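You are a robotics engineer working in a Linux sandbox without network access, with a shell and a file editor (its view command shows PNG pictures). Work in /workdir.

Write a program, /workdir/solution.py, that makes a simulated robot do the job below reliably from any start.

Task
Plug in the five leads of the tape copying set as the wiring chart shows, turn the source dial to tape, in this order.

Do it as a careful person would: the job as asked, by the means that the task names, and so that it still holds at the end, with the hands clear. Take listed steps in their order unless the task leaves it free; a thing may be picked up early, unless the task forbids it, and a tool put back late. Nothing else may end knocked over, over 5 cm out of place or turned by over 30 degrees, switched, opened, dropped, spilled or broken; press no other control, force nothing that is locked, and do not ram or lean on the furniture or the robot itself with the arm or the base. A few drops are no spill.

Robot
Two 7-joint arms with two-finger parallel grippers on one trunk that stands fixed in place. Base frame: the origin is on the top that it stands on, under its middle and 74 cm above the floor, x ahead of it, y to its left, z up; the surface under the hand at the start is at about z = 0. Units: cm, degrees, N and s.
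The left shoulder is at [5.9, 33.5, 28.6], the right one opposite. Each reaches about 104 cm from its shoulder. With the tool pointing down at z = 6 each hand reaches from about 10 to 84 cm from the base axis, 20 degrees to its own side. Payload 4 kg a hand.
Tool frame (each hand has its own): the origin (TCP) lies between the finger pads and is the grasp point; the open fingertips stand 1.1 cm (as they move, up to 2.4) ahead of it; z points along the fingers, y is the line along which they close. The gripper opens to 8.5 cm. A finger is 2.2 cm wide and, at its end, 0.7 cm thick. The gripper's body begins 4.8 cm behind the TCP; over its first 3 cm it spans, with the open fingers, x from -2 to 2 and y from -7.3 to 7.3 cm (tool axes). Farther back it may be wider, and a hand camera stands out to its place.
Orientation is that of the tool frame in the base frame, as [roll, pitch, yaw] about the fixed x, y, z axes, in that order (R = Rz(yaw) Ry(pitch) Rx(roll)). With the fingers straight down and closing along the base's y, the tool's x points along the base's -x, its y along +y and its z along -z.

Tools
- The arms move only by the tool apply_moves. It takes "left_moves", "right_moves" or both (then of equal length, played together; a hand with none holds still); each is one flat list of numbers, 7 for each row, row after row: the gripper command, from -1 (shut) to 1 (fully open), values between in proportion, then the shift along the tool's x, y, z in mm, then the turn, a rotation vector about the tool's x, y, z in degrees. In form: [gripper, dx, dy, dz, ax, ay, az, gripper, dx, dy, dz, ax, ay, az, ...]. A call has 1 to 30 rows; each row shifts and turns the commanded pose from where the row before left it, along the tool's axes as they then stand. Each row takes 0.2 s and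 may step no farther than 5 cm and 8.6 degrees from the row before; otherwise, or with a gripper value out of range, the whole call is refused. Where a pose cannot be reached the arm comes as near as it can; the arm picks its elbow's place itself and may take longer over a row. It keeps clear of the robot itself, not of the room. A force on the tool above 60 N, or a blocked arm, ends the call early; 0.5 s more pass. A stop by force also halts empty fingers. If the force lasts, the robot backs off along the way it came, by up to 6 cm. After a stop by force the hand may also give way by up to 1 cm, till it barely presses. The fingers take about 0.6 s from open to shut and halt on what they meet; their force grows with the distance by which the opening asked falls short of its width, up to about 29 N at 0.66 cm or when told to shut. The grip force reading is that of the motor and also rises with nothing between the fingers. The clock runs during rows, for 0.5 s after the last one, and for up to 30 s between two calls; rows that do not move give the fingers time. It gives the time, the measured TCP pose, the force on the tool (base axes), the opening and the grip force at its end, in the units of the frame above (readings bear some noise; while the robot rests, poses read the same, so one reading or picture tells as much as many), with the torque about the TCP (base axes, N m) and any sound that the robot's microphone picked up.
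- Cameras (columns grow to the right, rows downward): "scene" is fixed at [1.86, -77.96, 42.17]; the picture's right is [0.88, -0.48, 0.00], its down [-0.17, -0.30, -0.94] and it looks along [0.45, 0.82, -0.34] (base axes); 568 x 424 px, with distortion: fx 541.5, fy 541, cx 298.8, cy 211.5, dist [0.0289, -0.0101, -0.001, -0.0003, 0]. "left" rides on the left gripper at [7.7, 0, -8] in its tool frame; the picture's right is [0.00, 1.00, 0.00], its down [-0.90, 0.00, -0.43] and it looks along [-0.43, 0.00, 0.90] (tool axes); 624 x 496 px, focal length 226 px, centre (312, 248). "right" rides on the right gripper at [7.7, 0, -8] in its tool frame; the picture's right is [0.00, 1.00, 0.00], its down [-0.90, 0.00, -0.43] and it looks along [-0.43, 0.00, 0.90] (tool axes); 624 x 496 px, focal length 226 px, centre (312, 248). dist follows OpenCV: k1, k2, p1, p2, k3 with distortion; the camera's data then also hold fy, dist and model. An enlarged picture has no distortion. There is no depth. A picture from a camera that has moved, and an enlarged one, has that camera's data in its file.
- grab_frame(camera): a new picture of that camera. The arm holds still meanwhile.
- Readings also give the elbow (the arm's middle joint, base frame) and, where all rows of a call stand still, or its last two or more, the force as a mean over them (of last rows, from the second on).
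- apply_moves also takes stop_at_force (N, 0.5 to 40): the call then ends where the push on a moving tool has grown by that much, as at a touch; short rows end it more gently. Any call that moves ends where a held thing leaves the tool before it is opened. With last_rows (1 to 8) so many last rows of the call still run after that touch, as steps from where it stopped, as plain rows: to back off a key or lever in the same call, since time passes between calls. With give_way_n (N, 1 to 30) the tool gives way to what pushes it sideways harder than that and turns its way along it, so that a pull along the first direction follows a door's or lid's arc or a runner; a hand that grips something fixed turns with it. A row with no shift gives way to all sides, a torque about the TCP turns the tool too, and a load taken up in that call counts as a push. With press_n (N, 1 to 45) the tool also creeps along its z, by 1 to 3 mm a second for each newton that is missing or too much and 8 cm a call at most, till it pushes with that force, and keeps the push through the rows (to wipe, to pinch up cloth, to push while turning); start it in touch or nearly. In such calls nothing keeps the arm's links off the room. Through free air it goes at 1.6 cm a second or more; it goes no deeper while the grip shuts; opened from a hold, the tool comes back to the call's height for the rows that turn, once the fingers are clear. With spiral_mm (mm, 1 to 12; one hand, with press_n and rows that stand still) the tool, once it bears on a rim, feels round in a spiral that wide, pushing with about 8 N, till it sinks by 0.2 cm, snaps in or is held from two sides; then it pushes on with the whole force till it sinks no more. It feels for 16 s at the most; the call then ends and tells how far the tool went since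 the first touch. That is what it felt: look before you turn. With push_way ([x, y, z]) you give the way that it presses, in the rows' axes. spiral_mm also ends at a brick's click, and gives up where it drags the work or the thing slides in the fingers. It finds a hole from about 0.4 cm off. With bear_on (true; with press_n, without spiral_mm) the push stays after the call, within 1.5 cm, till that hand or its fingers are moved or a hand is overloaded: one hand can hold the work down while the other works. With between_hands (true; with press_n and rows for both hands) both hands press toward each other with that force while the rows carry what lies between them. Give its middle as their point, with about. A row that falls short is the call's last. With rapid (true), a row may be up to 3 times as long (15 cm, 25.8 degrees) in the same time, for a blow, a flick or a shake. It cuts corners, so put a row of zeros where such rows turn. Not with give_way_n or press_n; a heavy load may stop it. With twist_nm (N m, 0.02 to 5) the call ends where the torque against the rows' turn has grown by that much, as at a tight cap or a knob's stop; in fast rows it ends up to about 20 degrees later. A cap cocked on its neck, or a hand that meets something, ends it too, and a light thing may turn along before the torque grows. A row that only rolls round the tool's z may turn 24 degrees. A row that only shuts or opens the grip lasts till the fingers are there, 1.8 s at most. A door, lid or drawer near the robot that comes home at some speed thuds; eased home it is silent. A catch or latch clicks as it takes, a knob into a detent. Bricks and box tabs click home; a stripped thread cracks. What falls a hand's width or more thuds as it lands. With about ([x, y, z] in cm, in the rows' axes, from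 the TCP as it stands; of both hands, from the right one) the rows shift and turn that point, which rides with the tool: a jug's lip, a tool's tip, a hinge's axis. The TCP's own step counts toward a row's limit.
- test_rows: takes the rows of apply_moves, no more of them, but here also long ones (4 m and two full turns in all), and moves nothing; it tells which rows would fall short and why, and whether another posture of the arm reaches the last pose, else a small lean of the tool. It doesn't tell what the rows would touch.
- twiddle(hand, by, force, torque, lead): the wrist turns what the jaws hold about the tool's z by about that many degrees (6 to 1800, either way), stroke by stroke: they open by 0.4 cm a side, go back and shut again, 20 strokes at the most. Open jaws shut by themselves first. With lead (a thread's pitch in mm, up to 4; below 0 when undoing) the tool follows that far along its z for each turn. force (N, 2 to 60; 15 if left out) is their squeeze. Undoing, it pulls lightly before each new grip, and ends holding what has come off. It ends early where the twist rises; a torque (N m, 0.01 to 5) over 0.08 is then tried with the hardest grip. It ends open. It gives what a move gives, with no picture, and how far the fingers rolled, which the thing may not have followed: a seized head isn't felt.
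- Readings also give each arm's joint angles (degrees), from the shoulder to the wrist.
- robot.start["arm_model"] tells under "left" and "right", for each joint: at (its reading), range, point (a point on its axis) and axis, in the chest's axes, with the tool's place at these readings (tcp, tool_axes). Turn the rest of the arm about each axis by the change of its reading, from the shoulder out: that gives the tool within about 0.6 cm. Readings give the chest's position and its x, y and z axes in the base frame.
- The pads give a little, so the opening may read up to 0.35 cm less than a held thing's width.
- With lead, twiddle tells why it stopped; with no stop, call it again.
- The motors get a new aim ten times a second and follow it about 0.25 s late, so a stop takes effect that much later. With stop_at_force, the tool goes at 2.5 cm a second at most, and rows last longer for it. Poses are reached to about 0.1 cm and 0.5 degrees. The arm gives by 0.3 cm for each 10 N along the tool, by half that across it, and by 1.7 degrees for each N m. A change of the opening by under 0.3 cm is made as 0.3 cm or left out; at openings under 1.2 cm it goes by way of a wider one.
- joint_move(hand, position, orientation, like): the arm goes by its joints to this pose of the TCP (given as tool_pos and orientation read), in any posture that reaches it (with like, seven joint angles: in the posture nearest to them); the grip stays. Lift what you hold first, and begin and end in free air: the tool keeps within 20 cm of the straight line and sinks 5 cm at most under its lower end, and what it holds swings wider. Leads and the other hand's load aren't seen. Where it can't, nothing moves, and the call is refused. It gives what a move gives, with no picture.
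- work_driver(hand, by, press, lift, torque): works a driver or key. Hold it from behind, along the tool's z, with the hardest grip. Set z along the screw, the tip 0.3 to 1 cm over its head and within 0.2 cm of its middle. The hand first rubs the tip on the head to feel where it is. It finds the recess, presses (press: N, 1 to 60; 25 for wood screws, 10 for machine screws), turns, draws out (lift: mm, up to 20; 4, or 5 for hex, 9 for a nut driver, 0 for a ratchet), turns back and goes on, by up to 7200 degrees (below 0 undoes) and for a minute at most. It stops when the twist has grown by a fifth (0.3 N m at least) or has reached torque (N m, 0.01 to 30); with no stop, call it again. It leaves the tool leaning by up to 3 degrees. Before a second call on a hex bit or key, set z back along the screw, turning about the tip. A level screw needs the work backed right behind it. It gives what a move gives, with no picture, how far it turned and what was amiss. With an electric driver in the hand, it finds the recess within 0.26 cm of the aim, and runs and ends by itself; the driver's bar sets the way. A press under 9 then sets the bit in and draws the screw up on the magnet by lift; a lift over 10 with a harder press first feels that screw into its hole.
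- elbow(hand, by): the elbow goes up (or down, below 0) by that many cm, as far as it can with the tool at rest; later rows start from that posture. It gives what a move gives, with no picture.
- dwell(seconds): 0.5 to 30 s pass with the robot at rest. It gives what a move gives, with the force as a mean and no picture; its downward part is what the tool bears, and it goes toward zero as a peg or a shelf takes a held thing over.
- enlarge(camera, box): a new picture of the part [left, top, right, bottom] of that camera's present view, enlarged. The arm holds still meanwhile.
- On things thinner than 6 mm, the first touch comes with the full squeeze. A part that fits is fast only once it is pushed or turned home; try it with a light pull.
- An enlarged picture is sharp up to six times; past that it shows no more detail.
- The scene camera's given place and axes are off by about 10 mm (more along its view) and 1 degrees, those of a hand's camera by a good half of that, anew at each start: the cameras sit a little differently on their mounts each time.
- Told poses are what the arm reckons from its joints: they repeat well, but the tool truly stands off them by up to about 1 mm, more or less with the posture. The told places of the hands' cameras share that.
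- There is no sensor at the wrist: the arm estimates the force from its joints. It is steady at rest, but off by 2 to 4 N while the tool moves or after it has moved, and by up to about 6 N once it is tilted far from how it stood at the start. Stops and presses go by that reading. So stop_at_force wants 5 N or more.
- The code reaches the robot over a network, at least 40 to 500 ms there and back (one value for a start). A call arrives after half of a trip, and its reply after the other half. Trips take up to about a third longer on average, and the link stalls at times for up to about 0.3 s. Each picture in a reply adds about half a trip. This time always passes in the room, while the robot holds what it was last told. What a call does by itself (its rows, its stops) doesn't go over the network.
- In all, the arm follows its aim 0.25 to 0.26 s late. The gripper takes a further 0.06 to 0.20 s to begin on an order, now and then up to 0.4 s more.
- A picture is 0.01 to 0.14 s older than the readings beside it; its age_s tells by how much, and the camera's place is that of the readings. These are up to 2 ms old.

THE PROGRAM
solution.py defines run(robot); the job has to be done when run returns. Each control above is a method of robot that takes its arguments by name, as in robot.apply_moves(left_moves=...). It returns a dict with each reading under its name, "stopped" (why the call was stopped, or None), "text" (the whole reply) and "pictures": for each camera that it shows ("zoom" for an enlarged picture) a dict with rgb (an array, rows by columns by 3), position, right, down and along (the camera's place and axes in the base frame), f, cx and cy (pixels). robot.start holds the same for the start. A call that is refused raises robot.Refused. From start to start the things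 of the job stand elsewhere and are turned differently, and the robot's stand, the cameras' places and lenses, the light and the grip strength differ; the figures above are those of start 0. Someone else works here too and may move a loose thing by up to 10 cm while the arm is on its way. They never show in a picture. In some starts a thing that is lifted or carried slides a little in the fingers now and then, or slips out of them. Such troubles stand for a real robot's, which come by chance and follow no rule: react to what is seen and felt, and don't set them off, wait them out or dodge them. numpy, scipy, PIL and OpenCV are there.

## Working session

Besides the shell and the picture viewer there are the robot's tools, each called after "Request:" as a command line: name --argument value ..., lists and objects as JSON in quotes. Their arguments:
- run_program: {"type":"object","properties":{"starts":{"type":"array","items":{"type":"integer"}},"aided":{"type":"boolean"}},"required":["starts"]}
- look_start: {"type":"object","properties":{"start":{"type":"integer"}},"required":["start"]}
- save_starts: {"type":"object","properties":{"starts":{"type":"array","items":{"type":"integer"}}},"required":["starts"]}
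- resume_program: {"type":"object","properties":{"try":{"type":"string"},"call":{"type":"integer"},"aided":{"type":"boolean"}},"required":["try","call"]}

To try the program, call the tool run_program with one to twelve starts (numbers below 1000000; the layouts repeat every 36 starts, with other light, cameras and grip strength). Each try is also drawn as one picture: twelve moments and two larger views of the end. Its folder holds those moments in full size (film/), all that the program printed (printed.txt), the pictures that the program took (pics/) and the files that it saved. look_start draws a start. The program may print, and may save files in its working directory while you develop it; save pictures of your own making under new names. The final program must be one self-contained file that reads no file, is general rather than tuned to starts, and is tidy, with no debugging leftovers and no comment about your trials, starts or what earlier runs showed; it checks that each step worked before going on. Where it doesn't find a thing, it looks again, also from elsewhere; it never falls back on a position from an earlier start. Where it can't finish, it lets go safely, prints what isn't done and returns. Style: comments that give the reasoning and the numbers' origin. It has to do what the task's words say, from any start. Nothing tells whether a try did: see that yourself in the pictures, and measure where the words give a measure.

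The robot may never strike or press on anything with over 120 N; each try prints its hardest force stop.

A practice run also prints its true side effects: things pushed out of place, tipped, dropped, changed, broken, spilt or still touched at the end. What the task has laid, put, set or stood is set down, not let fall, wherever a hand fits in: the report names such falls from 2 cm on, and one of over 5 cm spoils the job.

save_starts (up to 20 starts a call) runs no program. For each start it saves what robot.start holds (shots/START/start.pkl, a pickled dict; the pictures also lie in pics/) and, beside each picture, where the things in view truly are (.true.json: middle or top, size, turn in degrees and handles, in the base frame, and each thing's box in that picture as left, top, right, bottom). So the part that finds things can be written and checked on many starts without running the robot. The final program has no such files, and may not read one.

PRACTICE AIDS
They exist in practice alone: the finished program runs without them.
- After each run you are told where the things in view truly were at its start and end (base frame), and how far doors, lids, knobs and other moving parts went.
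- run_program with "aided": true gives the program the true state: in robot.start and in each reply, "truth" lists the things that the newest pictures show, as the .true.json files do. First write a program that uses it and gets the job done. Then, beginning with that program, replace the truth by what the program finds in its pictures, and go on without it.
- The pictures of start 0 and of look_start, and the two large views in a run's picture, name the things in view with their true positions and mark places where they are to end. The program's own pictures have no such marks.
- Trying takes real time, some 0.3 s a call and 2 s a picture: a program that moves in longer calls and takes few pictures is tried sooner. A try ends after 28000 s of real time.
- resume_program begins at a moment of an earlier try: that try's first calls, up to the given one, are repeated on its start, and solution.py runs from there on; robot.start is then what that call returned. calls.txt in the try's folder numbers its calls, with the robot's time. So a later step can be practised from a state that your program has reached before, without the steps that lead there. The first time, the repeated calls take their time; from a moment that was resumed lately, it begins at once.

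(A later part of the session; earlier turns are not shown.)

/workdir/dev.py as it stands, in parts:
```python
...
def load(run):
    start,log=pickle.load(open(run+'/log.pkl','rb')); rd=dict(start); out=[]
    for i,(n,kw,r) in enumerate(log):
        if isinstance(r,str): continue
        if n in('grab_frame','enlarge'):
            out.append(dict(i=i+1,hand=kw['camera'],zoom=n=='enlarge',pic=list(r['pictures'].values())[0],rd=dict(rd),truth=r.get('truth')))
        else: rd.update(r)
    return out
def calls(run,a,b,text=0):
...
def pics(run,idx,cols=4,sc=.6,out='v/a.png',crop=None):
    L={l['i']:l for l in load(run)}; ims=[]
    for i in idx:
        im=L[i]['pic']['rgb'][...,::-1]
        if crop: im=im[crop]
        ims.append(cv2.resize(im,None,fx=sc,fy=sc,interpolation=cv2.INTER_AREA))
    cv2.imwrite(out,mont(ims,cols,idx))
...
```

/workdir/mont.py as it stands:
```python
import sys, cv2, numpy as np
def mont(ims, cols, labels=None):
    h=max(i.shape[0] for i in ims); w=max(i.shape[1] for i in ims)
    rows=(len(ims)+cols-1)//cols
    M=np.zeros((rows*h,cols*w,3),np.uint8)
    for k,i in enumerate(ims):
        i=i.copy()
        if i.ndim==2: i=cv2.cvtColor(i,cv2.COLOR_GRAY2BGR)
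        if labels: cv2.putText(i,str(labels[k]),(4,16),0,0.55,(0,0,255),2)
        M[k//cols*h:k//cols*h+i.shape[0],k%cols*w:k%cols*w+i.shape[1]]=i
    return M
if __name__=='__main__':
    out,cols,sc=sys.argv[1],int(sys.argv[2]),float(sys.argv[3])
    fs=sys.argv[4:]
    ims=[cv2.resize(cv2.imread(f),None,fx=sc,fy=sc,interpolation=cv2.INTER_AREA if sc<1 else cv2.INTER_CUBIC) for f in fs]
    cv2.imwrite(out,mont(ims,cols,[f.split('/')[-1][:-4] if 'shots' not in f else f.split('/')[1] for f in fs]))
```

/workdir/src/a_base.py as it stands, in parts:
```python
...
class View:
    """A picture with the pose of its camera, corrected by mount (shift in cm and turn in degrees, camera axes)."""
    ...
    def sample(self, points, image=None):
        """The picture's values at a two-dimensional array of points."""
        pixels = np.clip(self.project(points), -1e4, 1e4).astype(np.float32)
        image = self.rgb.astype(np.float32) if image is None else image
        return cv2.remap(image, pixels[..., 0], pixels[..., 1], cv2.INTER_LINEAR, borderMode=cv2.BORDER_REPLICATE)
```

```bash
cd /workdir && for s in 0 10 8; do echo == $s; grep -v '   step' runs/020_start$s/notes.txt | cut -c1-170 | grep -v "socket.*like\|^[0-9]* plug \|held\|picked" ; done
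```

```text
== 0
45 settled battery pack 2.2
52 settled cassette player 0.3
104 settled small speaker 2.5
111 settled disk drive 2.0
118 settled audio converter 2.1
128 ASIDE green right Grip(tilt=0, drop=np.float64(0.5), behind=1.55, turn=0) cost 0.1 upper [49, 49] 0
153 ASIDE yellow left Grip(tilt=0, drop=np.float64(0.5), behind=1.55, turn=0) cost 0.2 upper [50, 50] 1
174 PLAN left white ('cassette player', 'PLAY L') 8 cost 0.5
198 pushed short -0.45 [-1.6, -2.0, -0.8] False
204 DONE ('cassette player', 'PLAY L') [1.2, -2.3, -1.8] [ 0.87 -0.13 -0.04]
213 PLAN right white ('audio converter', 'IN L') 12 cost 1.1
235 pushed short 0.02 [-2.9, -2.2, -2.1] True
236 DONE ('audio converter', 'IN L') [-1.5, -2.9, -3.3] [-0.05 -0.06 -0.02]
245 PLAN right red ('audio converter', 'IN R') 12 cost 0.5
269 pushed short 0.64 [-3.3, -1.9, -2.6] False
277 DONE ('audio converter', 'IN R') [0.9, -2.1, -4.4] [-0.02 -0.12 -0.  ]
286 PLAN right red ('cassette player', 'PLAY R') 12 cost 1.8
310 pushed short 0.58 [-1.9, -2.5, -1.1] False
316 DONE ('cassette player', 'PLAY R') [-1.2, 0.4, -2.3] [-0.16 -0.    0.  ]
325 PLAN left yellow ('cassette player', '9V IN') 8 cost 0.6
347 pushed short -0.02 [3.5, 0.8, -0.8] False
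359 STARTED ('cassette player', '9V IN') [2.4, 1.7, -1.5] [1.14 0.28 0.04]
369 regrip tilt 10 left 0.29
376 DONE ('cassette player', '9V IN') [-1.5, -0.8, 0.2]
382 PLAN left yellow ('battery pack', '9V OUT') 4 cost 1.5
403 pushed short -0.03 [-0.3, -1.0, -0.4] True
404 DONE ('battery pack', '9V OUT') [0.3, -1.6, -0.7] [ 0.01  0.05 -0.  ]
413 PLAN left blue ('audio converter', 'DATA') 12 cost 0.5
437 pushed short 0.50 [-1.3, -0.6, -0.1] False
443 DONE ('audio converter', 'DATA') [1.4, -0.4, -1.7] [-0.08 -0.01  0.04]
452 PLAN left blue ('disk drive', 'DATA') 12 cost 0.7
476 pushed short 0.36 [0.7, 0.4, -0.9] False
482 DONE ('disk drive', 'DATA') [2.0, -0.7, -1.6] [-0.02 -0.01  0.01]
491 PLAN right green ('audio converter', 'SPKR') 8 cost 0.5
513 pushed short 1.12 [-1.9, -1.3, -1.8] False
524 STARTED ('audio converter', 'SPKR') [-1.3, -1.9, -0.1] [-0.87 -0.1   0.12]
534 regrip tilt 10 right 0.75
546 DONE ('audio converter', 'SPKR') [-2.2, -0.3, -0.5]
552 PLAN left green ('small speaker', 'IN') 22 cost 3.5
574 TROUBLE next_plug the green plug sits askew in the fingers
584 PLAN left green ('small speaker', 'IN') 22 cost 1.7
608 pushed short 0.20 [0.6, -4.4, -2.4] False
624 STARTED ('small speaker', 'IN') [-2.7, 0.7, 0.3] [ 1.13 -1.08  0.12]
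637 regrip tilt 10 right 0.68
653 STARTED ('small speaker', 'IN') [-3.1, -1.1, -0.2]
658 in socket ('small speaker', 'IN') None
662 PLAN right green ('small speaker', 'IN') 15 cost 1.2
677 TROUBLE next_plug the fingers met something 1.5 cm above the table
682 PLAN right green ('small speaker', 'IN') 15 cost 3.2
697 TROUBLE next_plug the fingers met something 1.5 cm above the table
702 RELAY green right Grip(tilt=10, drop=np.float64(0.3089870045663766), behind=2.4, turn=0) [ 46.66 -34.01   0.6 ] yaw -3 to [ 38.91 -40.48   0.6 ]
709 TROUBLE next_plug the fingers met something 1.8 cm above the table
714 PLAN right green ('small speaker', 'IN') 18 cost 6.0
729 TROUBLE next_plug the fingers met something 1.2 cm above the table
734 RELAY green right Grip(tilt=10, drop=np.float64(0.3089870045663766), behind=2.4, turn=0) [ 46.86 -34.05   0.6 ] yaw -3 to [ 38.91 -40.48   0.6 ]
741 TROUBLE next_plug the fingers met something 1.9 cm above the table
746 PLAN right green ('small speaker', 'IN') 15 cost 8.7
762 TROUBLE next_plug the fingers met something 1.5 cm above the table
763 olution.py", line 1258, in next_plug
    self.connect(plan)
    ~~~~~~~~~~~~^^^^^^
  File "solution.py", line 1120, in connect
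    plug, grip = self.pick_up(plan, lambda plug, grip: [*self.carry_way(plug, grip, stage, device.yaw), *(
                 ~~~~~~~~~~~~^^^^^^^^^^^^^^^^^^^^^^^^^^^^^^^^^^^^^^^^^^^^^^^^^^^^^^^^^^^^^^^^^^^^^^^^^^^^^
        grip.pose(front, device.yaw) for front in (before, socket + 0.5 * ahead))])
        ^^^^^^^^^^^^^^^^^^^^^^^^^^^^^^^^^^^^^^^^^^^^^^^^^^^^^^^^^^^^^^^^^^^^^^^^^^^
  File "solution.py", line 1016, in pick_up
    raise Trouble(f"the fingers met something {high:.1f} cm above the table")
<run_path>.Trouble: the fingers met something 1.5 cm above the table

== 10
45 settled battery pack 0.5
52 settled cassette player 0.1
104 settled small speaker 2.2
111 settled disk drive 1.8
118 settled audio converter 0.8
128 ASIDE green right Grip(tilt=0, drop=np.float64(0.5), behind=1.55, turn=0) cost 0.1 upper [50, 50] 0
153 ASIDE yellow left Grip(tilt=0, drop=np.float64(0.5), behind=1.55, turn=0) cost 0.2 upper [51, 51] 1
174 PLAN left white ('cassette player', 'PLAY L') 8 cost 0.4
198 pushed short 0.40 [-0.5, 2.0, -0.8] False
204 DONE ('cassette player', 'PLAY L') [2.6, -1.9, -4.0] [ 0.06 -0.03 -0.01]
213 PLAN right white ('audio converter', 'IN L') 12 cost 0.7
235 pushed short 1.11 [-0.4, -2.4, 0.3] False
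244 DONE ('audio converter', 'IN L') [1.0, -2.4, -1.1] [ 0.11 -0.12  0.03]
253 PLAN right red ('audio converter', 'IN R') 12 cost 0.5
278 pushed short -0.15 [0.3, -2.6, 0.0] True
279 DONE ('audio converter', 'IN R') [0.5, -2.8, -2.4] [ 0.13 -0.12  0.  ]
288 PLAN right red ('cassette player', 'PLAY R') 12 cost 1.6
312 pushed short -0.14 [-1.0, -0.9, 0.9] True
313 DONE ('cassette player', 'PLAY R') [1.1, -3.0, 0.2] [ 0.12 -0.07 -0.03]
322 PLAN left yellow ('cassette player', '9V IN') 8 cost 0.6
343 pushed short 0.31 [-2.2, 0.4, -0.5] False
358 STARTED ('cassette player', '9V IN') [-1.3, 1.5, 1.1] [-0.25 -0.03  0.02]
368 regrip tilt 10 left 0.68
375 DONE ('cassette player', '9V IN') [-1.5, 0.9, -0.8]
381 PLAN left yellow ('battery pack', '9V OUT') 8 cost 1.1
402 pushed short 0.17 [2.3, 2.1, -3.6] True
403 DONE ('battery pack', '9V OUT') [4.1, 2.2, -4.2] [-0.18  0.02  0.02]
412 PLAN left blue ('audio converter', 'DATA') 12 cost 0.6
436 pushed short 0.45 [-2.4, 2.1, -1.8] False
442 DONE ('audio converter', 'DATA') [0.1, -1.9, -4.2] [-0.06 -0.02 -0.  ]
451 PLAN left blue ('disk drive', 'DATA') 12 cost 0.8
475 pushed short 0.44 [-2.1, 1.1, -1.0] False
480 DONE ('disk drive', 'DATA') [1.6, -0.5, -2.8] [-0.02  0.13 -0.03]
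489 PLAN right green ('audio converter', 'SPKR') 8 cost 0.5
510 pushed short 1.08 [-2.2, 2.1, -0.3] False
525 STARTED ('audio converter', 'SPKR') [1.2, -1.9, -1.2] [-0.41 -0.1   0.06]
535 regrip tilt 10 right 0.76
540 DONE ('audio converter', 'SPKR') [-2.1, 1.1, -0.6]
546 RELAY green right Grip(tilt=-10, drop=np.float64(0.3089870045663766), behind=1.55, turn=0) [ 31.54 -43.91   0.6 ] yaw -81 to [ 36.91 -32.62   0.6 ]
562 RELAY green right Grip(tilt=0, drop=np.float64(0.5), behind=1.55, turn=0) [ 37.04 -33.75   0.6 ] yaw -44 to [ 39.91 -30.12   0.6 ]
578 PLAN right green ('small speaker', 'IN') 15 cost 4.7
599 pushed short -0.18 [0.2, -0.4, 0.1] True
600 DONE ('small speaker', 'IN') [3.5, 0.1, -0.2] [ 0.17 -0.02  0.02]
641 dial [0.71 0.68] [0.26 1.26] 60.1
650 dial gap 1.2 left [-1.0, 1.3, 0.3]
651 turned [179.8, 0.1, 119.1] [0.29, 0.23, 0.46] [-2.2, -2.8, -0.5] click, click None
656 dial [ 0.38 -0.6 ] [0.27 1.36] -60.6
== 8
45 settled battery pack 0.5
52 settled cassette player 0.0
104 settled small speaker 0.8
111 settled disk drive 1.6
118 settled audio converter -0.0
128 ASIDE green right Grip(tilt=0, drop=np.float64(0.5), behind=1.55, turn=0) cost 1.1 upper [22, 12] 0
153 ASIDE yellow left Grip(tilt=0, drop=np.float64(0.5), behind=1.55, turn=0) cost 0.2 upper [50, 50] 1
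171 PLAN left white ('cassette player', 'PLAY L') 8 cost 0.4
192 pushed short -0.04 [-0.5, 0.5, 1.5] True
193 DONE ('cassette player', 'PLAY L') [2.5, 1.1, 0.8] [ 0.02  0.03 -0.01]
199 PLAN right white ('audio converter', 'IN L') 12 cost 0.5
220 TROUBLE next_plug the white plug sits askew in the fingers
227 PLAN right white ('audio converter', 'IN L') 12 cost 0.3
245 TROUBLE next_plug the white plug sits askew in the fingers
252 RELAY white left Grip(tilt=0, drop=np.float64(0.5), behind=1.55, turn=0) [38.26 -0.65  0.6 ] yaw -35 to [37.1   4.59  0.6 ]
271 PLAN right white ('audio converter', 'IN L') 12 cost 0.4
292 TROUBLE next_plug the white plug sits askew in the fingers
299 PLAN left white ('audio converter', 'IN L') 8 cost 1.5
324 pushed short 0.52 [-0.5, -1.0, 0.5] False
330 DONE ('audio converter', 'IN L') [2.2, -0.4, 0.4] [-0.15  0.01  0.05]
336 PLAN right red ('audio converter', 'IN R') 8 cost 0.6
360 pushed short 0.54 [-0.9, 1.0, 0.8] False
367 DONE ('audio converter', 'IN R') [2.5, 2.7, -2.9] [-0.07  0.06 -0.01]
376 PLAN right red ('cassette player', 'PLAY R') 12 cost 0.6
400 pushed short 0.54 [-0.9, 1.5, 0.9] False
407 DONE ('cassette player', 'PLAY R') [2.1, 3.3, -4.2] [-0.1   0.06 -0.  ]
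416 PLAN left yellow ('cassette player', '9V IN') 8 cost 0.6
437 pushed short 0.34 [-1.8, -0.4, 4.6] False
447 STARTED ('cassette player', '9V IN') [-1.3, -0.3, 3.3] [-0.33  0.06  0.08]
457 regrip tilt 10 left 0.73
474 STARTED ('cassette player', '9V IN') [0.7, -0.9, 1.3]
487 regrip tilt 35 right 0.63
496 DONE ('cassette player', '9V IN') [-1.3, -0.2, 1.5]
505 PLAN left yellow ('battery pack', '9V OUT') 8 cost 0.8
526 pushed short 0.20 [-1.1, -0.8, 1.7] True
527 DONE ('battery pack', '9V OUT') [2.1, 0.4, 1.2] [-0.2  -0.01 -0.  ]
536 PLAN left blue ('audio converter', 'DATA') 12 cost 0.5
561 pushed short 0.68 [0.3, -0.7, 0.4] False
568 DONE ('audio converter', 'DATA') [1.4, -1.6, -0.6] [-0.24  0.03  0.05]
577 PLAN left blue ('disk drive', 'DATA') 12 cost 0.7
601 pushed short 0.28 [2.5, 0.3, 0.5] False
607 DONE ('disk drive', 'DATA') [2.0, -0.9, -0.3] [-0.04 -0.79  0.07]
616 PLAN right green ('audio converter', 'SPKR') 8 cost 0.5
639 pushed short 1.12 [-1.6, 0.5, 1.7] False
650 STARTED ('audio converter', 'SPKR') [-1.5, 0.8, 1.4] [-0.74  0.06  0.13]
660 regrip tilt 10 right 0.73
671 DONE ('audio converter', 'SPKR') [1.0, -0.6, 0.6]
677 RELAY green right Grip(tilt=0, drop=np.float64(0.5), behind=1.55, turn=0) [ 32.55 -47.44   0.6 ] yaw -71 to [ 36.42 -32.97   0.6 ]
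693 RELAY green right Grip(tilt=0, drop=np.float64(0.5), behind=1.55, turn=0) [ 36.58 -33.64   0.6 ] yaw -16 to [ 36.42 -37.97   0.6 ]
709 RELAY green right Grip(tilt=0, drop=np.float64(0.5), behind=1.55, turn=0) [ 36.58 -38.74   0.6 ] yaw -28 to [ 36.42 -32.97   0.6 ]
725 RELAY green right Grip(tilt=0, drop=np.float64(0.5), behind=1.55, turn=0) [ 36.47 -33.43   0.6 ] yaw -13 to [ 36.42 -37.97   0.6 ]
741 RELAY green right Grip(tilt=0, drop=np.float64(0.5), behind=1.55, turn=0) [ 36.45 -38.61   0.6 ] yaw -28 to [ 36.42 -32.97   0.6 ]
757 RELAY green right Grip(tilt=0, drop=np.float64(0.5), behind=1.55, turn=0) [ 36.63 -33.53   0.6 ] yaw -13 to [ 36.42 -37.97   0.6 ]
773 RELAY green right Grip(tilt=0, drop=np.float64(0.5), behind=1.55, turn=0) [ 36.52 -38.63   0.6 ] yaw -27 to [ 36.42 -32.97   0.6 ]
789 RELAY green right Grip(tilt=0, drop=np.float64(0.5), behind=1.55, turn=0) [ 36.5  -33.49   0.6 ] yaw -13 to [ 36.42 -37.97   0.6 ]
805 RELAY green right Grip(tilt=0, drop=np.float64(0.5), behind=1.55, turn=0) [ 36.6  -38.68   0.6 ] yaw -26 to [ 36.42 -32.97   0.6 ]
821 RELAY green right Grip(tilt=0, drop=np.float64(0.5), behind=1.55, turn=0) [ 36.51 -33.36   0.6 ] yaw -11 to [ 36.42 -37.97   0.6 ]
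837 RELAY green right Grip(tilt=0, drop=np.float64(0.5), behind=1.55, turn=0) [ 36.67 -38.71   0.6 ] yaw -26 to [ 36.42 -32.97   0.6 ]
853 RELAY green right Grip(tilt=0, drop=np.float64(0.5), behind=1.55, turn=0) [ 36.64 -33.34   0.6 ] yaw -10 to [ 36.42 -37.97   0.6 ]
901 in socket ('small speaker', 'IN') None
904 dial [ 1.36 -0.14] [0.25 0.87] 63.4
912 dial gap 1.29 left [-1.2, 1.0, 2.2]
913 turned [-179.9, -0.6, 125.3] [0.27, 0.08, -0.06] [-5.4, 5.1, 4.2] click None
918 dial [ 1.18 -0.99] [0.13 0.28] 47.8
918 TROUBLE turn_dial the dial's pointer could not be made out
921 dial [ 1.16 -1.  ] [0.14 0.28] 42.7
921 TROUBLE turn_dial the dial's pointer could not be made out
924 dial [ 1.16 -0.99] [0.16 0.27] 47.2
924 TROUBLE turn_dial the dial's pointer could not be made out
927 dial [ 1.16 -0.99] [0.16 0.26] 45.8
927 TROUBLE turn_dial the dial's pointer could not be made out
930 dial [ 1.18 -0.99] [0.13 0.28] 49.1
930 TROUBLE turn_dial the dial's pointer could not be made out
933 dial [ 1.16 -1.  ] [0.14 0.27] 44.5
933 TROUBLE turn_dial the dial's pointer could not be made out
933 e "solution.py", line 1313, in run
    job.work()
    ~~~~~~~~^^
  File "solution.py", line 1269, in work
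    self.persist(self.turn_dial)
    ~~~~~~~~~~~~^^^^^^^^^^^^^^^^
  File "solution.py", line 789, in persist
    raise last
  File "solution.py", line 781, in persist
    result = step(*arguments)
  File "solution.py", line 1184, in turn_dial
    yaw, middle = self.look_at_dial()
                  ~~~~~~~~~~~~~~~~~^^
  File "solution.py", line 1179, in look_at_dial
    return read_dial(self.arm.look(middle, 6), converter)
  File "solution.py", line 490, in read_dial
    raise Trouble("the dial's pointer could not be made out")
<run_path>.Trouble: the dial's pointer could not be made out
```

View /workdir/runs/020_start10/film.png

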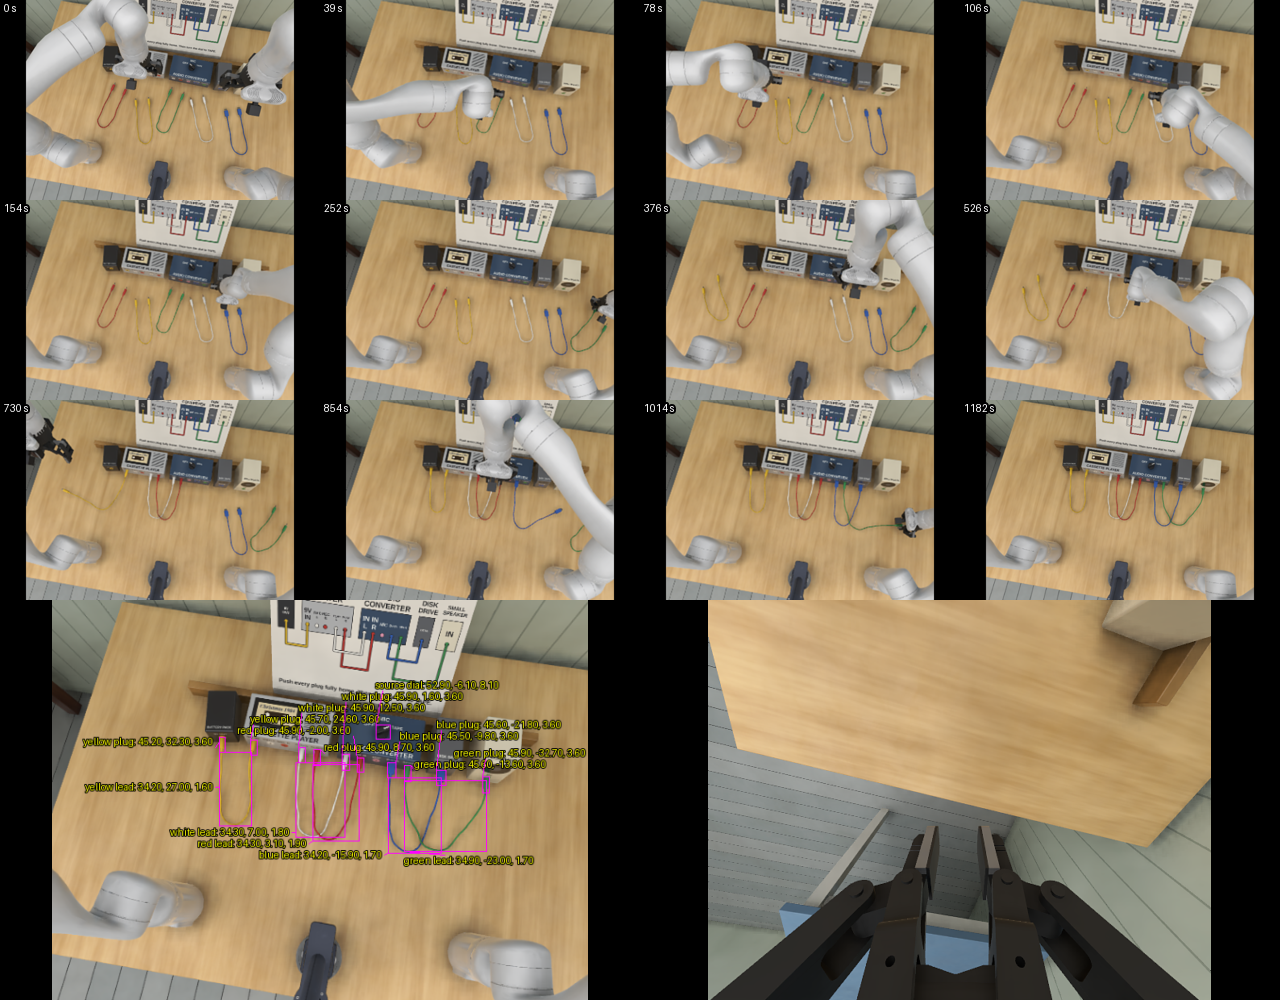

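```bash
cd /workdir && grep -n "held\|in socket" runs/020_start8/notes.txt | cut -c1-110 | head -30; python3 - <<'E'
from dev import *
L=load('runs/020_start8'); print([l['i'] for l in L if 215<l['i']<330 or l['i']>898])
L0=load('runs/020_start0'); print([l['i'] for l in L0 if 560<l['i']<665])
E
```

```text
19:189 held -0.18 -0.07 gap 1.19
26:220 held 0.70 -0.14 gap 1.19
32:245 held 0.23 -0.15 gap 1.19
41:292 held 0.70 -0.18 gap 1.19
47:321 held -0.21 -0.08 gap 1.19
59:357 held -0.24 -0.25 gap 1.19
72:397 held -0.18 -0.18 gap 1.19
85:434 held -0.26 -0.08 gap 1.19
97:452 in socket ('cassette player', '9V IN') [ 0.38 -0.05] yaw 0.0 like 0.99
116:479 in socket ('cassette player', '9V IN') [0.4 0. ] yaw 0.0 like 1.00
131:523 held -0.17 -0.16 gap 1.19
138:558 held -0.32 -0.26 gap 1.68
151:598 held -0.18 -0.14 gap 1.72
163:636 held -0.31 -0.07 gap 1.19
176:655 in socket ('audio converter', 'SPKR') [ 0.86 -0.04] yaw -2.5 like 0.97
225:871 in socket ('cassette player', 'PLAY L') [ 0.37 -0.05] yaw 0.0 like 0.77
226:874 in socket ('audio converter', 'IN L') [ 0.35 -0.19] yaw -8.5 like 0.50
227:877 in socket ('cassette player', 'PLAY R') [ 0.37 -0.05] yaw 0.0 like 0.97
228:880 in socket ('audio converter', 'IN R') [ 0.35 -0.18] yaw -7.8 like 0.75
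229:883 in socket ('battery pack', '9V OUT') [0.39 0.03] yaw 0.0 like 0.98
230:886 in socket ('cassette player', '9V IN') [ 0.35 -0.05] yaw 0.0 like 0.96
231:892 in socket ('audio converter', 'DATA') [ 0.29 -0.09] yaw -7.0 like 0.87
232:895 in socket ('disk drive', 'DATA') [0.39 0.83] yaw -1.9 like 0.93
233:898 in socket ('audio converter', 'SPKR') [ 0.35 -0.04] yaw -7.0 like 0.97
234:901 in socket ('small speaker', 'IN') None
[220, 226, 227, 231, 232, 235, 238, 245, 251, 252, 258, 270, 271, 278, 279, 282, 285, 292, 298, 299, 306, 307, 311, 314, 321, 901, 904, 918, 921, 924, 927, 930, 933]
[563, 567, 574, 583, 584, 591, 592, 595, 598, 605, 632, 658, 661, 662]
```

```bash
cd /workdir && for s in 0 10 8; do echo == $s; grep "socket.*pattern" runs/020_start$s/notes.txt | cut -c1-120; done; python3 - <<'E'
from dev import *
pics('runs/020_start8',[220,245,292,321,904,918],cols=3,sc=.65)
E
```

```text
== 0
40 socket battery pack 9V OUT [44.67 33.59  3.7 ] yaw 7.6 pattern 0.0 like 0.83 share 1.00
86 socket disk drive DATA [ 45.03 -22.54   3.63] yaw 2.3 pattern 0.0 like 0.67 share 1.00
99 socket small speaker IN [ 44.23 -31.93   3.58] yaw -8.5 pattern 0.0 like 0.88 share 1.00
185 socket cassette player PLAY L [45.81 12.5   3.69] yaw 2.4 pattern 3.0 like 0.85 share 1.00
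222 socket audio converter IN L [47.13  0.92  3.55] yaw -0.2 pattern 0.0 like 0.56 share 1.00
256 socket audio converter IN R [47.13 -2.68  3.55] yaw -0.1 pattern 0.0 like 0.77 share 1.00
297 socket cassette player PLAY R [46.99  8.68  3.51] yaw 6.0 pattern 4.0 like 0.83 share 0.80
334 socket cassette player 9V IN [45.66 24.4   3.72] yaw 4.2 pattern 5.0 like 0.81 share 1.00
390 socket battery pack 9V OUT [46.73 33.88  3.65] yaw 7.4 pattern 7.6 like 0.72 share 1.00
424 socket audio converter DATA [ 47.11 -10.51   3.66] yaw 0.0 pattern 0.0 like 0.81 share 0.75
463 socket disk drive DATA [ 46.98 -22.62   3.64] yaw 1.4 pattern 2.3 like 0.62 share 1.00
500 socket audio converter SPKR [ 47.07 -14.25   3.58] yaw -0.1 pattern 10.0 like 0.50 share 1.00
563 socket small speaker IN [ 46.53 -32.57   3.77] yaw -7.7 pattern -8.5 like 0.86 share 1.00
595 socket small speaker IN [ 46.62 -32.6    3.68] yaw -7.8 pattern -7.7 like 0.85 share 1.00
670 socket small speaker IN [ 47.1  -34.03   3.55] yaw 0.0 pattern -7.8 like 0.60 share 0.79
690 socket small speaker IN [ 47.04 -33.99   3.6 ] yaw 0.1 pattern 0.0 like 0.57 share 0.81
722 socket small speaker IN [ 47.1  -33.99   3.55] yaw 0.8 pattern 0.1 like 0.54 share 0.84
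755 socket small speaker IN [ 46.99 -34.     3.65] yaw -1.8 pattern 0.8 like 0.60 share 0.81
== 10
40 socket battery pack 9V OUT [46.17 32.32  3.72] yaw 9.5 pattern 0.0 like 0.82 share 1.00
86 socket disk drive DATA [ 45.31 -21.92   3.71] yaw 2.1 pattern 0.0 like 0.79 share 1.00
99 socket small speaker IN [ 44.96 -32.76   3.71] yaw 1.3 pattern 0.0 like 0.87 share 1.00
185 socket cassette player PLAY L [46.99 12.51  3.7 ] yaw -0.1 pattern 1.0 like 0.84 share 1.00
222 socket audio converter IN L [47.09  1.31  3.78] yaw -0.1 pattern 0.0 like 0.57 share 1.00
265 socket audio converter IN R [47.11 -2.31  3.75] yaw -0.1 pattern 2.0 like 0.74 share 1.00
299 socket cassette player PLAY R [47.11  8.91  3.75] yaw -0.1 pattern 0.0 like 0.82 share 1.00
330 socket cassette player 9V IN [46.98 24.52  3.73] yaw -0.2 pattern -2.0 like 0.81 share 1.00
389 socket battery pack 9V OUT [46.63 32.47  3.67] yaw 9.3 pattern 9.5 like 0.79 share 1.00
423 socket audio converter DATA [ 47.01 -10.19   3.67] yaw 0.7 pattern -2.0 like 0.79 share 1.00
462 socket disk drive DATA [ 46.86 -21.96   3.69] yaw 1.3 pattern 2.1 like 0.82 share 1.00
497 socket audio converter SPKR [ 47.12 -13.92   3.77] yaw -0.2 pattern 1.0 like 0.81 share 1.00
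586 socket small speaker IN [ 47.08 -32.61   3.76] yaw 0.5 pattern 1.3 like 0.88 share 1.00
== 8
40 socket battery pack 9V OUT [46.27 33.54  3.74] yaw 7.8 pattern 0.0 like 0.78 share 1.00
86 socket disk drive DATA [ 45.24 -22.34   3.6 ] yaw -8.0 pattern 0.0 like 0.64 share 0.96
99 socket small speaker IN [ 46.13 -34.     3.61] yaw -4.0 pattern 0.0 like 0.88 share 1.00
179 socket cassette player PLAY L [47.03 13.23  3.78] yaw 0.6 pattern 0.0 like 0.84 share 1.00
210 socket audio converter IN L [47.18  0.62  3.63] yaw 0.3 pattern 0.0 like 0.78 share 1.00
235 socket audio converter IN L [47.12  0.63  3.66] yaw -0.0 pattern 0.0 like 0.72 share 1.00
282 socket audio converter IN L [47.19  0.62  3.62] yaw 0.1 pattern -2.0 like 0.77 share 1.00
311 socket audio converter IN L [47.13  0.64  3.74] yaw -0.1 pattern 2.0 like 0.68 share 1.00
347 socket audio converter IN R [47.16 -2.96  3.65] yaw 0.2 pattern -2.0 like 0.73 share 1.00
387 socket cassette player PLAY R [47.09  9.44  3.69] yaw 0.5 pattern 0.0 like 0.83 share 1.00
424 socket cassette player 9V IN [46.95 25.23  3.77] yaw 0.3 pattern 0.0 like 0.78 share 1.00
513 socket battery pack 9V OUT [46.84 33.68  3.69] yaw 7.5 pattern 7.8 like 0.80 share 1.00
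548 socket audio converter DATA [ 47.15 -10.67   3.72] yaw 0.7 pattern 0.0 like 0.79 share 1.00
588 socket disk drive DATA [ 46.86 -22.53   3.69] yaw -6.4 pattern -8.0 like 0.80 share 1.00
625 socket audio converter SPKR [ 47.15 -14.6    3.67] yaw -0.0 pattern 7.0 like 0.54 share 1.00
```

View /workdir/v/a.png

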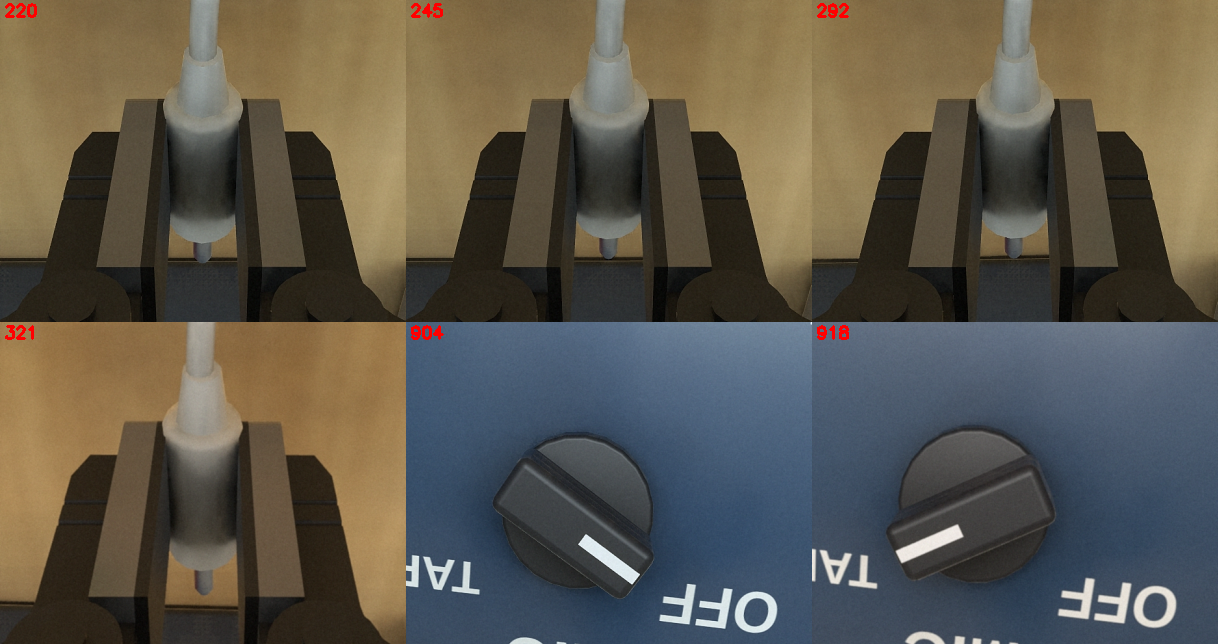

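```bash
cd /workdir && python3 - <<'E'
from dev import *
calls('runs/020_start0',47,54)
E
awk '$1>=605 && $1<=655' runs/020_start0/notes.txt | cut -c1-100; python3 - <<'E'
import cv2,glob,numpy as np
from mont import mont
ims=[cv2.imread(f'/workdir/shots/{s}/pics/000_right.png')[230:470,20:500] for s in (22,9)]+[cv2.imread(f'/workdir/shots/{s}/pics/000_left.png')[230:470,120:600] for s in (22,9)]
cv2.imwrite('/workdir/v/a.png',mont(ims,2,[22,9,22,9]))
E
```

```text
47 70.0 l 2 sum [-16.  -0. -58.]  [43.64, 33.47, 10.37] [-179.9, 15.2, -172.6] F [0.3, -1.1, -1.0] gap 0.0 23.3  
49 73.3 l 12 sum [  32. -167.   13.]  [42.52, 16.49, 8.32] [179.8, 14.9, -177.0] F [0.6, -0.8, -0.6] gap 0.0 24.4  
50 74.4 l 2 sum [0. 0. 0.]  [42.52, 16.53, 8.3] [179.8, 14.9, -177.0] F [0.5, -0.5, -0.6] gap 0.0 23.9  
51 76.8 l 5 sum [11.  0. 39.] {'stop_at_force': 10} [42.44, 16.56, 4.28] [-179.9, 15.3, -176.8] F [0.7, 0.5, -1.6] gap 0.0 23.4  
52 80.0 l 25 sum [-48.  -0.  13.] {'stop_at_force': 22} [43.79, 16.63, 4.27] [-179.9, 14.6, -177.2] F [-0.5, -1.3, -1.3] gap 0.0 23.9  stopped in row 12 (left hand): the force
53 81.0 l 1 sum [15. -0. -4.]  [42.28, 16.57, 4.34] [-179.6, 15.1, -176.6] F [-0.5, -0.8, -1.5] gap 0.0 23.1  
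54 82.1 l 2 sum [-16.  -0. -58.]  [42.24, 16.56, 10.36] [-179.6, 15.2, -176.6] F [-0.1, -0.5, -1.3] gap 0.0 23.5  
605 held -0.02 0.02 gap 1.20
608 pushed short 0.20 [0.6, -4.4, -2.4] False
609    step [ 0.   -0.02  0.  ] [-3.8, 1.0, 0.2]  
610    step [ 0.05 -0.12 -0.05] [-7.0, 2.0, -0.5]  
611    step [ 0.1  -0.23 -0.06] [-9.3, 0.2, 0.0]  
612    step [ 0.11 -0.23 -0.05] [-11.5, 0.7, -0.6]  
613    step [ 0.17 -0.31 -0.04] [-15.4, 0.7, 0.5]  
614    step [ 0.19 -0.34 -0.03] [-18.9, 0.1, 0.5]  
615    step [ 0.21 -0.34 -0.03] [-22.1, -0.4, -0.2]  
616    step [ 0.26 -0.46 -0.03] [-23.7, -2.2, 0.1]  
617    step [ 0.45 -0.54 -0.02] [-24.4, -2.6, 0.3]  
618    step [ 0.68 -0.54  0.01] [-24.5, -4.2, -0.1]  
619    step [ 1.01 -0.51  0.05] [-25.0, -4.3, 0.4]  
620    step [ 1.31 -0.51  0.06] [-25.9, -3.0, 2.4]  
621    step [ 1.33 -0.51  0.06] [-27.8, -3.2, 1.3]  
622    step [ 1.35 -0.51  0.08] [-29.7, -1.2, 2.8]  
623    step [ 1.36 -0.5   0.08] [-29.5, -1.6, 2.7]  
624    step [ 1.33 -0.47  0.1 ] [-2.7, 0.7, 0.3]  stopped in row 1 (left hand): the arm was blocked 
624 STARTED ('small speaker', 'IN') [-2.7, 0.7, 0.3] [ 1.13 -1.08  0.12]
632 in socket ('small speaker', 'IN') [0.38 1.06] yaw 3.3 like 0.97
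637 regrip tilt 10 right 0.68
638    step [ 0.   -0.02  0.01] [-7.4, -1.2, 1.2]  
639    step [ 0.1  -0.18 -0.02] [-10.5, 0.9, 0.7]  
640    step [ 0.11 -0.18 -0.02] [-14.7, 1.2, 2.5]  
641    step [ 0.16 -0.22 -0.02] [-17.3, -1.5, 1.3]  
642    step [ 0.23 -0.33 -0.01] [-20.5, -2.7, 0.3]  
643    step [ 0.25 -0.34  0.  ] [-25.4, -1.4, 2.3]  
644    step [ 0.4  -0.64 -0.01] [-26.5, -4.3, 0.6]  
645    step [ 0.4  -0.63  0.  ] [-27.6, -5.0, 1.8]  
646    step [ 0.42 -0.63  0.01] [-27.8, -4.7, 0.3]  
647    step [ 0.43 -0.63  0.02] [-28.4, -3.2, 1.0]  
648    step [ 0.44 -0.62  0.02] [-28.3, -2.7, 1.6]  
649    step [ 0.47 -0.6   0.03] [-28.0, -3.9, -0.2]  
650    step [ 0.49 -0.6   0.03] [-28.7, -2.5, 2.6]  
651    step [ 0.5  -0.58  0.04] [-28.8, -3.9, 0.7]  
652    step [ 0.51 -0.58  0.04] [-29.2, -2.6, 0.5]  
653    step [ 0.48 -0.57  0.09] [-3.1, -1.1, -0.2]  stopped in row 1 (right hand): the arm was block
653 STARTED ('small speaker', 'IN') [-3.1, -1.1, -0.2]
```

View /workdir/v/a.png

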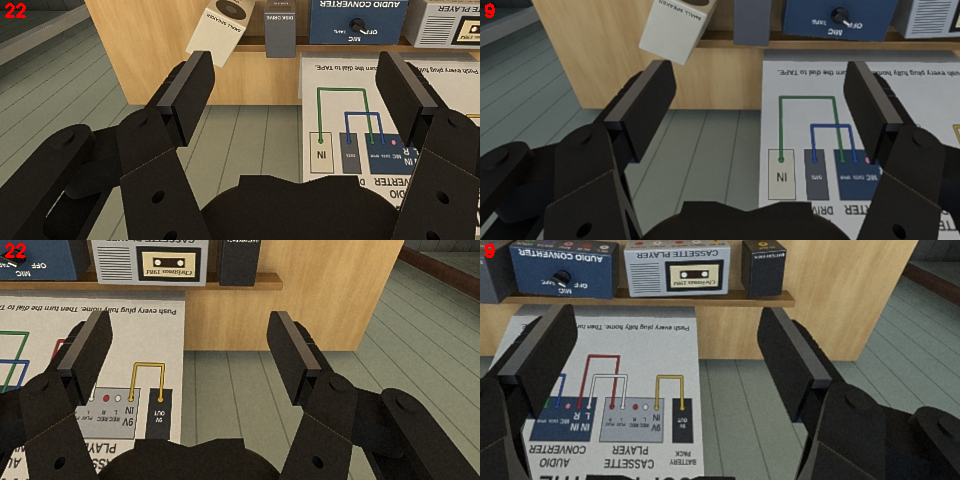

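```bash
cd /workdir && python3 - <<'E'
from dev import *
ims=[]
for s in range(36):
    st=pickle.load(open(f'shots/{s}/start.pkl','rb'))
    v=View(st['pictures']['right'],np.zeros(6))
    g=np.stack([*np.meshgrid(np.arange(62,40,-.15),np.arange(-14,-44,-.15),indexing='ij')],-1)
    p=np.concatenate([g,np.full_like(g[...,:1],14)],-1)
    ims.append(v.sample(p,v.rgb)[...,::-1].copy())
cv2.imwrite('v/a.png',mont(ims,6,list(range(36))))
E
```

```text
(no output)
```

View /workdir/v/a.png

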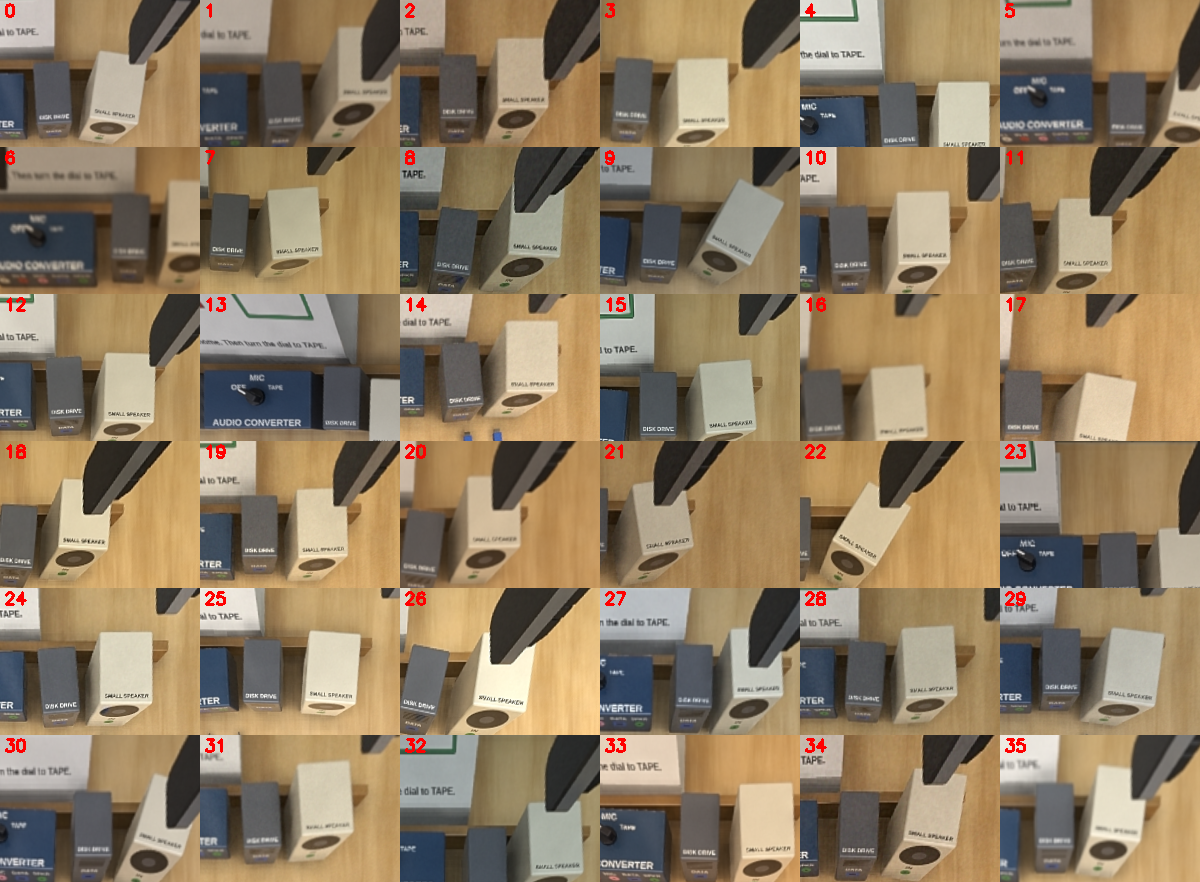

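```bash
cd /workdir && python3 - <<'E'
from dev import *
ims=[]
for s in range(36):
    st=pickle.load(open(f'shots/{s}/start.pkl','rb'))
    v=View(st['pictures']['left'],np.zeros(6))
    g=np.stack([*np.meshgrid(np.arange(62,40,-.18),np.arange(46,10,-.18),indexing='ij')],-1)
    p=np.concatenate([g,np.full_like(g[...,:1],7)],-1)
    ims.append(v.sample(p,v.rgb)[...,::-1].copy())
cv2.imwrite('v/a.png',mont(ims,6,list(range(36))))
E
```

```text
(no output)
```

View /workdir/v/a.png

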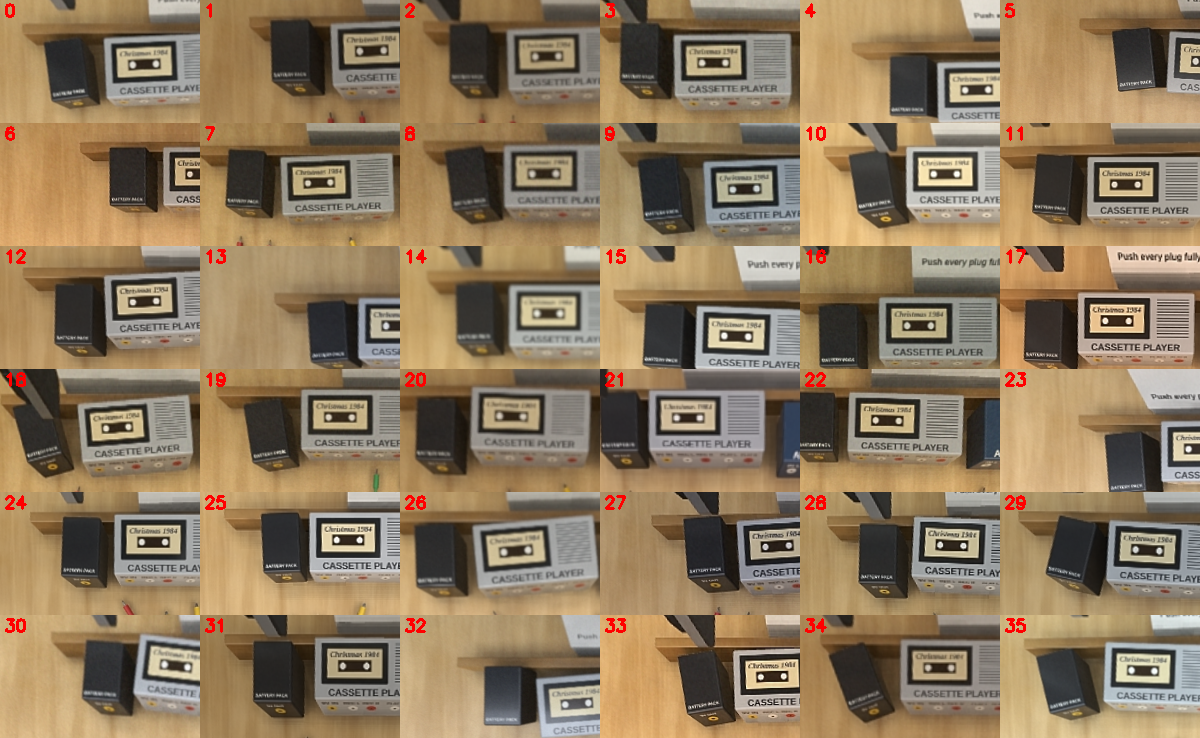

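```bash
cd /workdir && cat t11.py | head -20; python3 - <<'E'
import json,glob,numpy as np
for s in range(36):
    out=None
    for f in glob.glob(f'/workdir/shots/{s}/pics/*.true.json'):
        d=json.load(open(f))
        for t in (d if isinstance(d,list) else d.get('things',[])):
            if 'dial' in t['name']: out=t.get('middle')
    print(s,out,end='; ')
E
```

```text
from dev import *
import json
V=True; N=[0,0]
def truth(s):
    T={}
    for c in ('scene','left','right'):
        for x in json.load(open(f'shots/{s}/pics/000_{c}.true.json'))['things']: T[(x['name'],tuple(x['centre']))]=x
    return list(T.values())
def check(tag,tm,T,tol):
    out=[];E=[]
    for lead in LEADS:
        P=tm.plugs(lead,0.3); used=set()
        for t in T:
            if t['name']!=lead.colour+' plug' or tm.value(tm.open,np.array(t['centre'])+patch((-2.6,2.6),(-1,1),1)@np.eye(3)[:2]).min()<1: continue
            c=np.array(t['centre']); d=[np.linalg.norm((p.at(lead.pin-t['size'][2]/2)-c)[:2]) for p in P]
            if not d or min(d)>tol: out.append(f'MISS {lead.colour}{c}'); continue
            k=int(np.argmin(d)); used.add(k); p=P[k]; dy=wrapped(p.yaw-t['yaw']-90)
            e=p.at(lead.pin-t['size'][2]/2)-c
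            E.append((e@heading(p.yaw),e@heading(p.yaw+90),dy if abs(dy)<90 else 0,p.likeness))
            if abs(dy)>8 or p.likeness<.55: out.append(f'{lead.colour} dy{dy:.0f} l{p.likeness:.2f}')
0 None; 1 None; 2 None; 3 None; 4 None; 5 None; 6 None; 7 None; 8 None; 9 None; 10 None; 11 None; 12 None; 13 None; 14 None; 15 None; 16 None; 17 None; 18 None; 19 None; 20 None; 21 None; 22 None; 23 None; 24 None; 25 None; 26 None; 27 None; 28 None; 29 None; 30 None; 31 None; 32 None; 33 None; 34 None; 35 None; 
```

```bash
cd /workdir && python3 - <<'E'
import json,glob,numpy as np
for s in range(36):
    out=None
    for f in glob.glob(f'/workdir/shots/{s}/pics/*.true.json'):
        for t in json.load(open(f))['things']:
            if 'dial' in t['name']: out=t['centre']
    print(s,out and out[:2],end='; ')
E
```

```text
0 [50.8, -6.9]; 1 [51.3, -11.2]; 2 [51.6, -6.4]; 3 [51.2, -1.6]; 4 [46.2, -12.8]; 5 [52.8, -18.1]; 6 [51.7, -17.2]; 7 [52.6, -2.9]; 8 [52.9, -7.0]; 9 [51.0, -7.0]; 10 [52.2, -6.5]; 11 [52.6, -1.8]; 12 [52.9, -7.0]; 13 [47.9, -17.0]; 14 [52.9, -7.0]; 15 [46.8, -7.5]; 16 [47.2, -2.8]; 17 [46.6, -2.1]; 18 [52.9, -2.0]; 19 [51.8, -8.0]; 20 [52.2, -1.8]; 21 [50.9, 2.7]; 22 [51.2, 3.0]; 23 [47.9, -17.0]; 24 [51.7, -6.6]; 25 [51.1, -6.3]; 26 [51.0, -1.9]; 27 [52.9, -12.0]; 28 [52.9, -7.0]; 29 [52.3, -8.4]; 30 [52.1, -12.4]; 31 [52.9, -7.0]; 32 [47.2, -11.4]; 33 [50.6, -12.5]; 34 [51.8, -6.7]; 35 [50.9, -7.0]; 
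```

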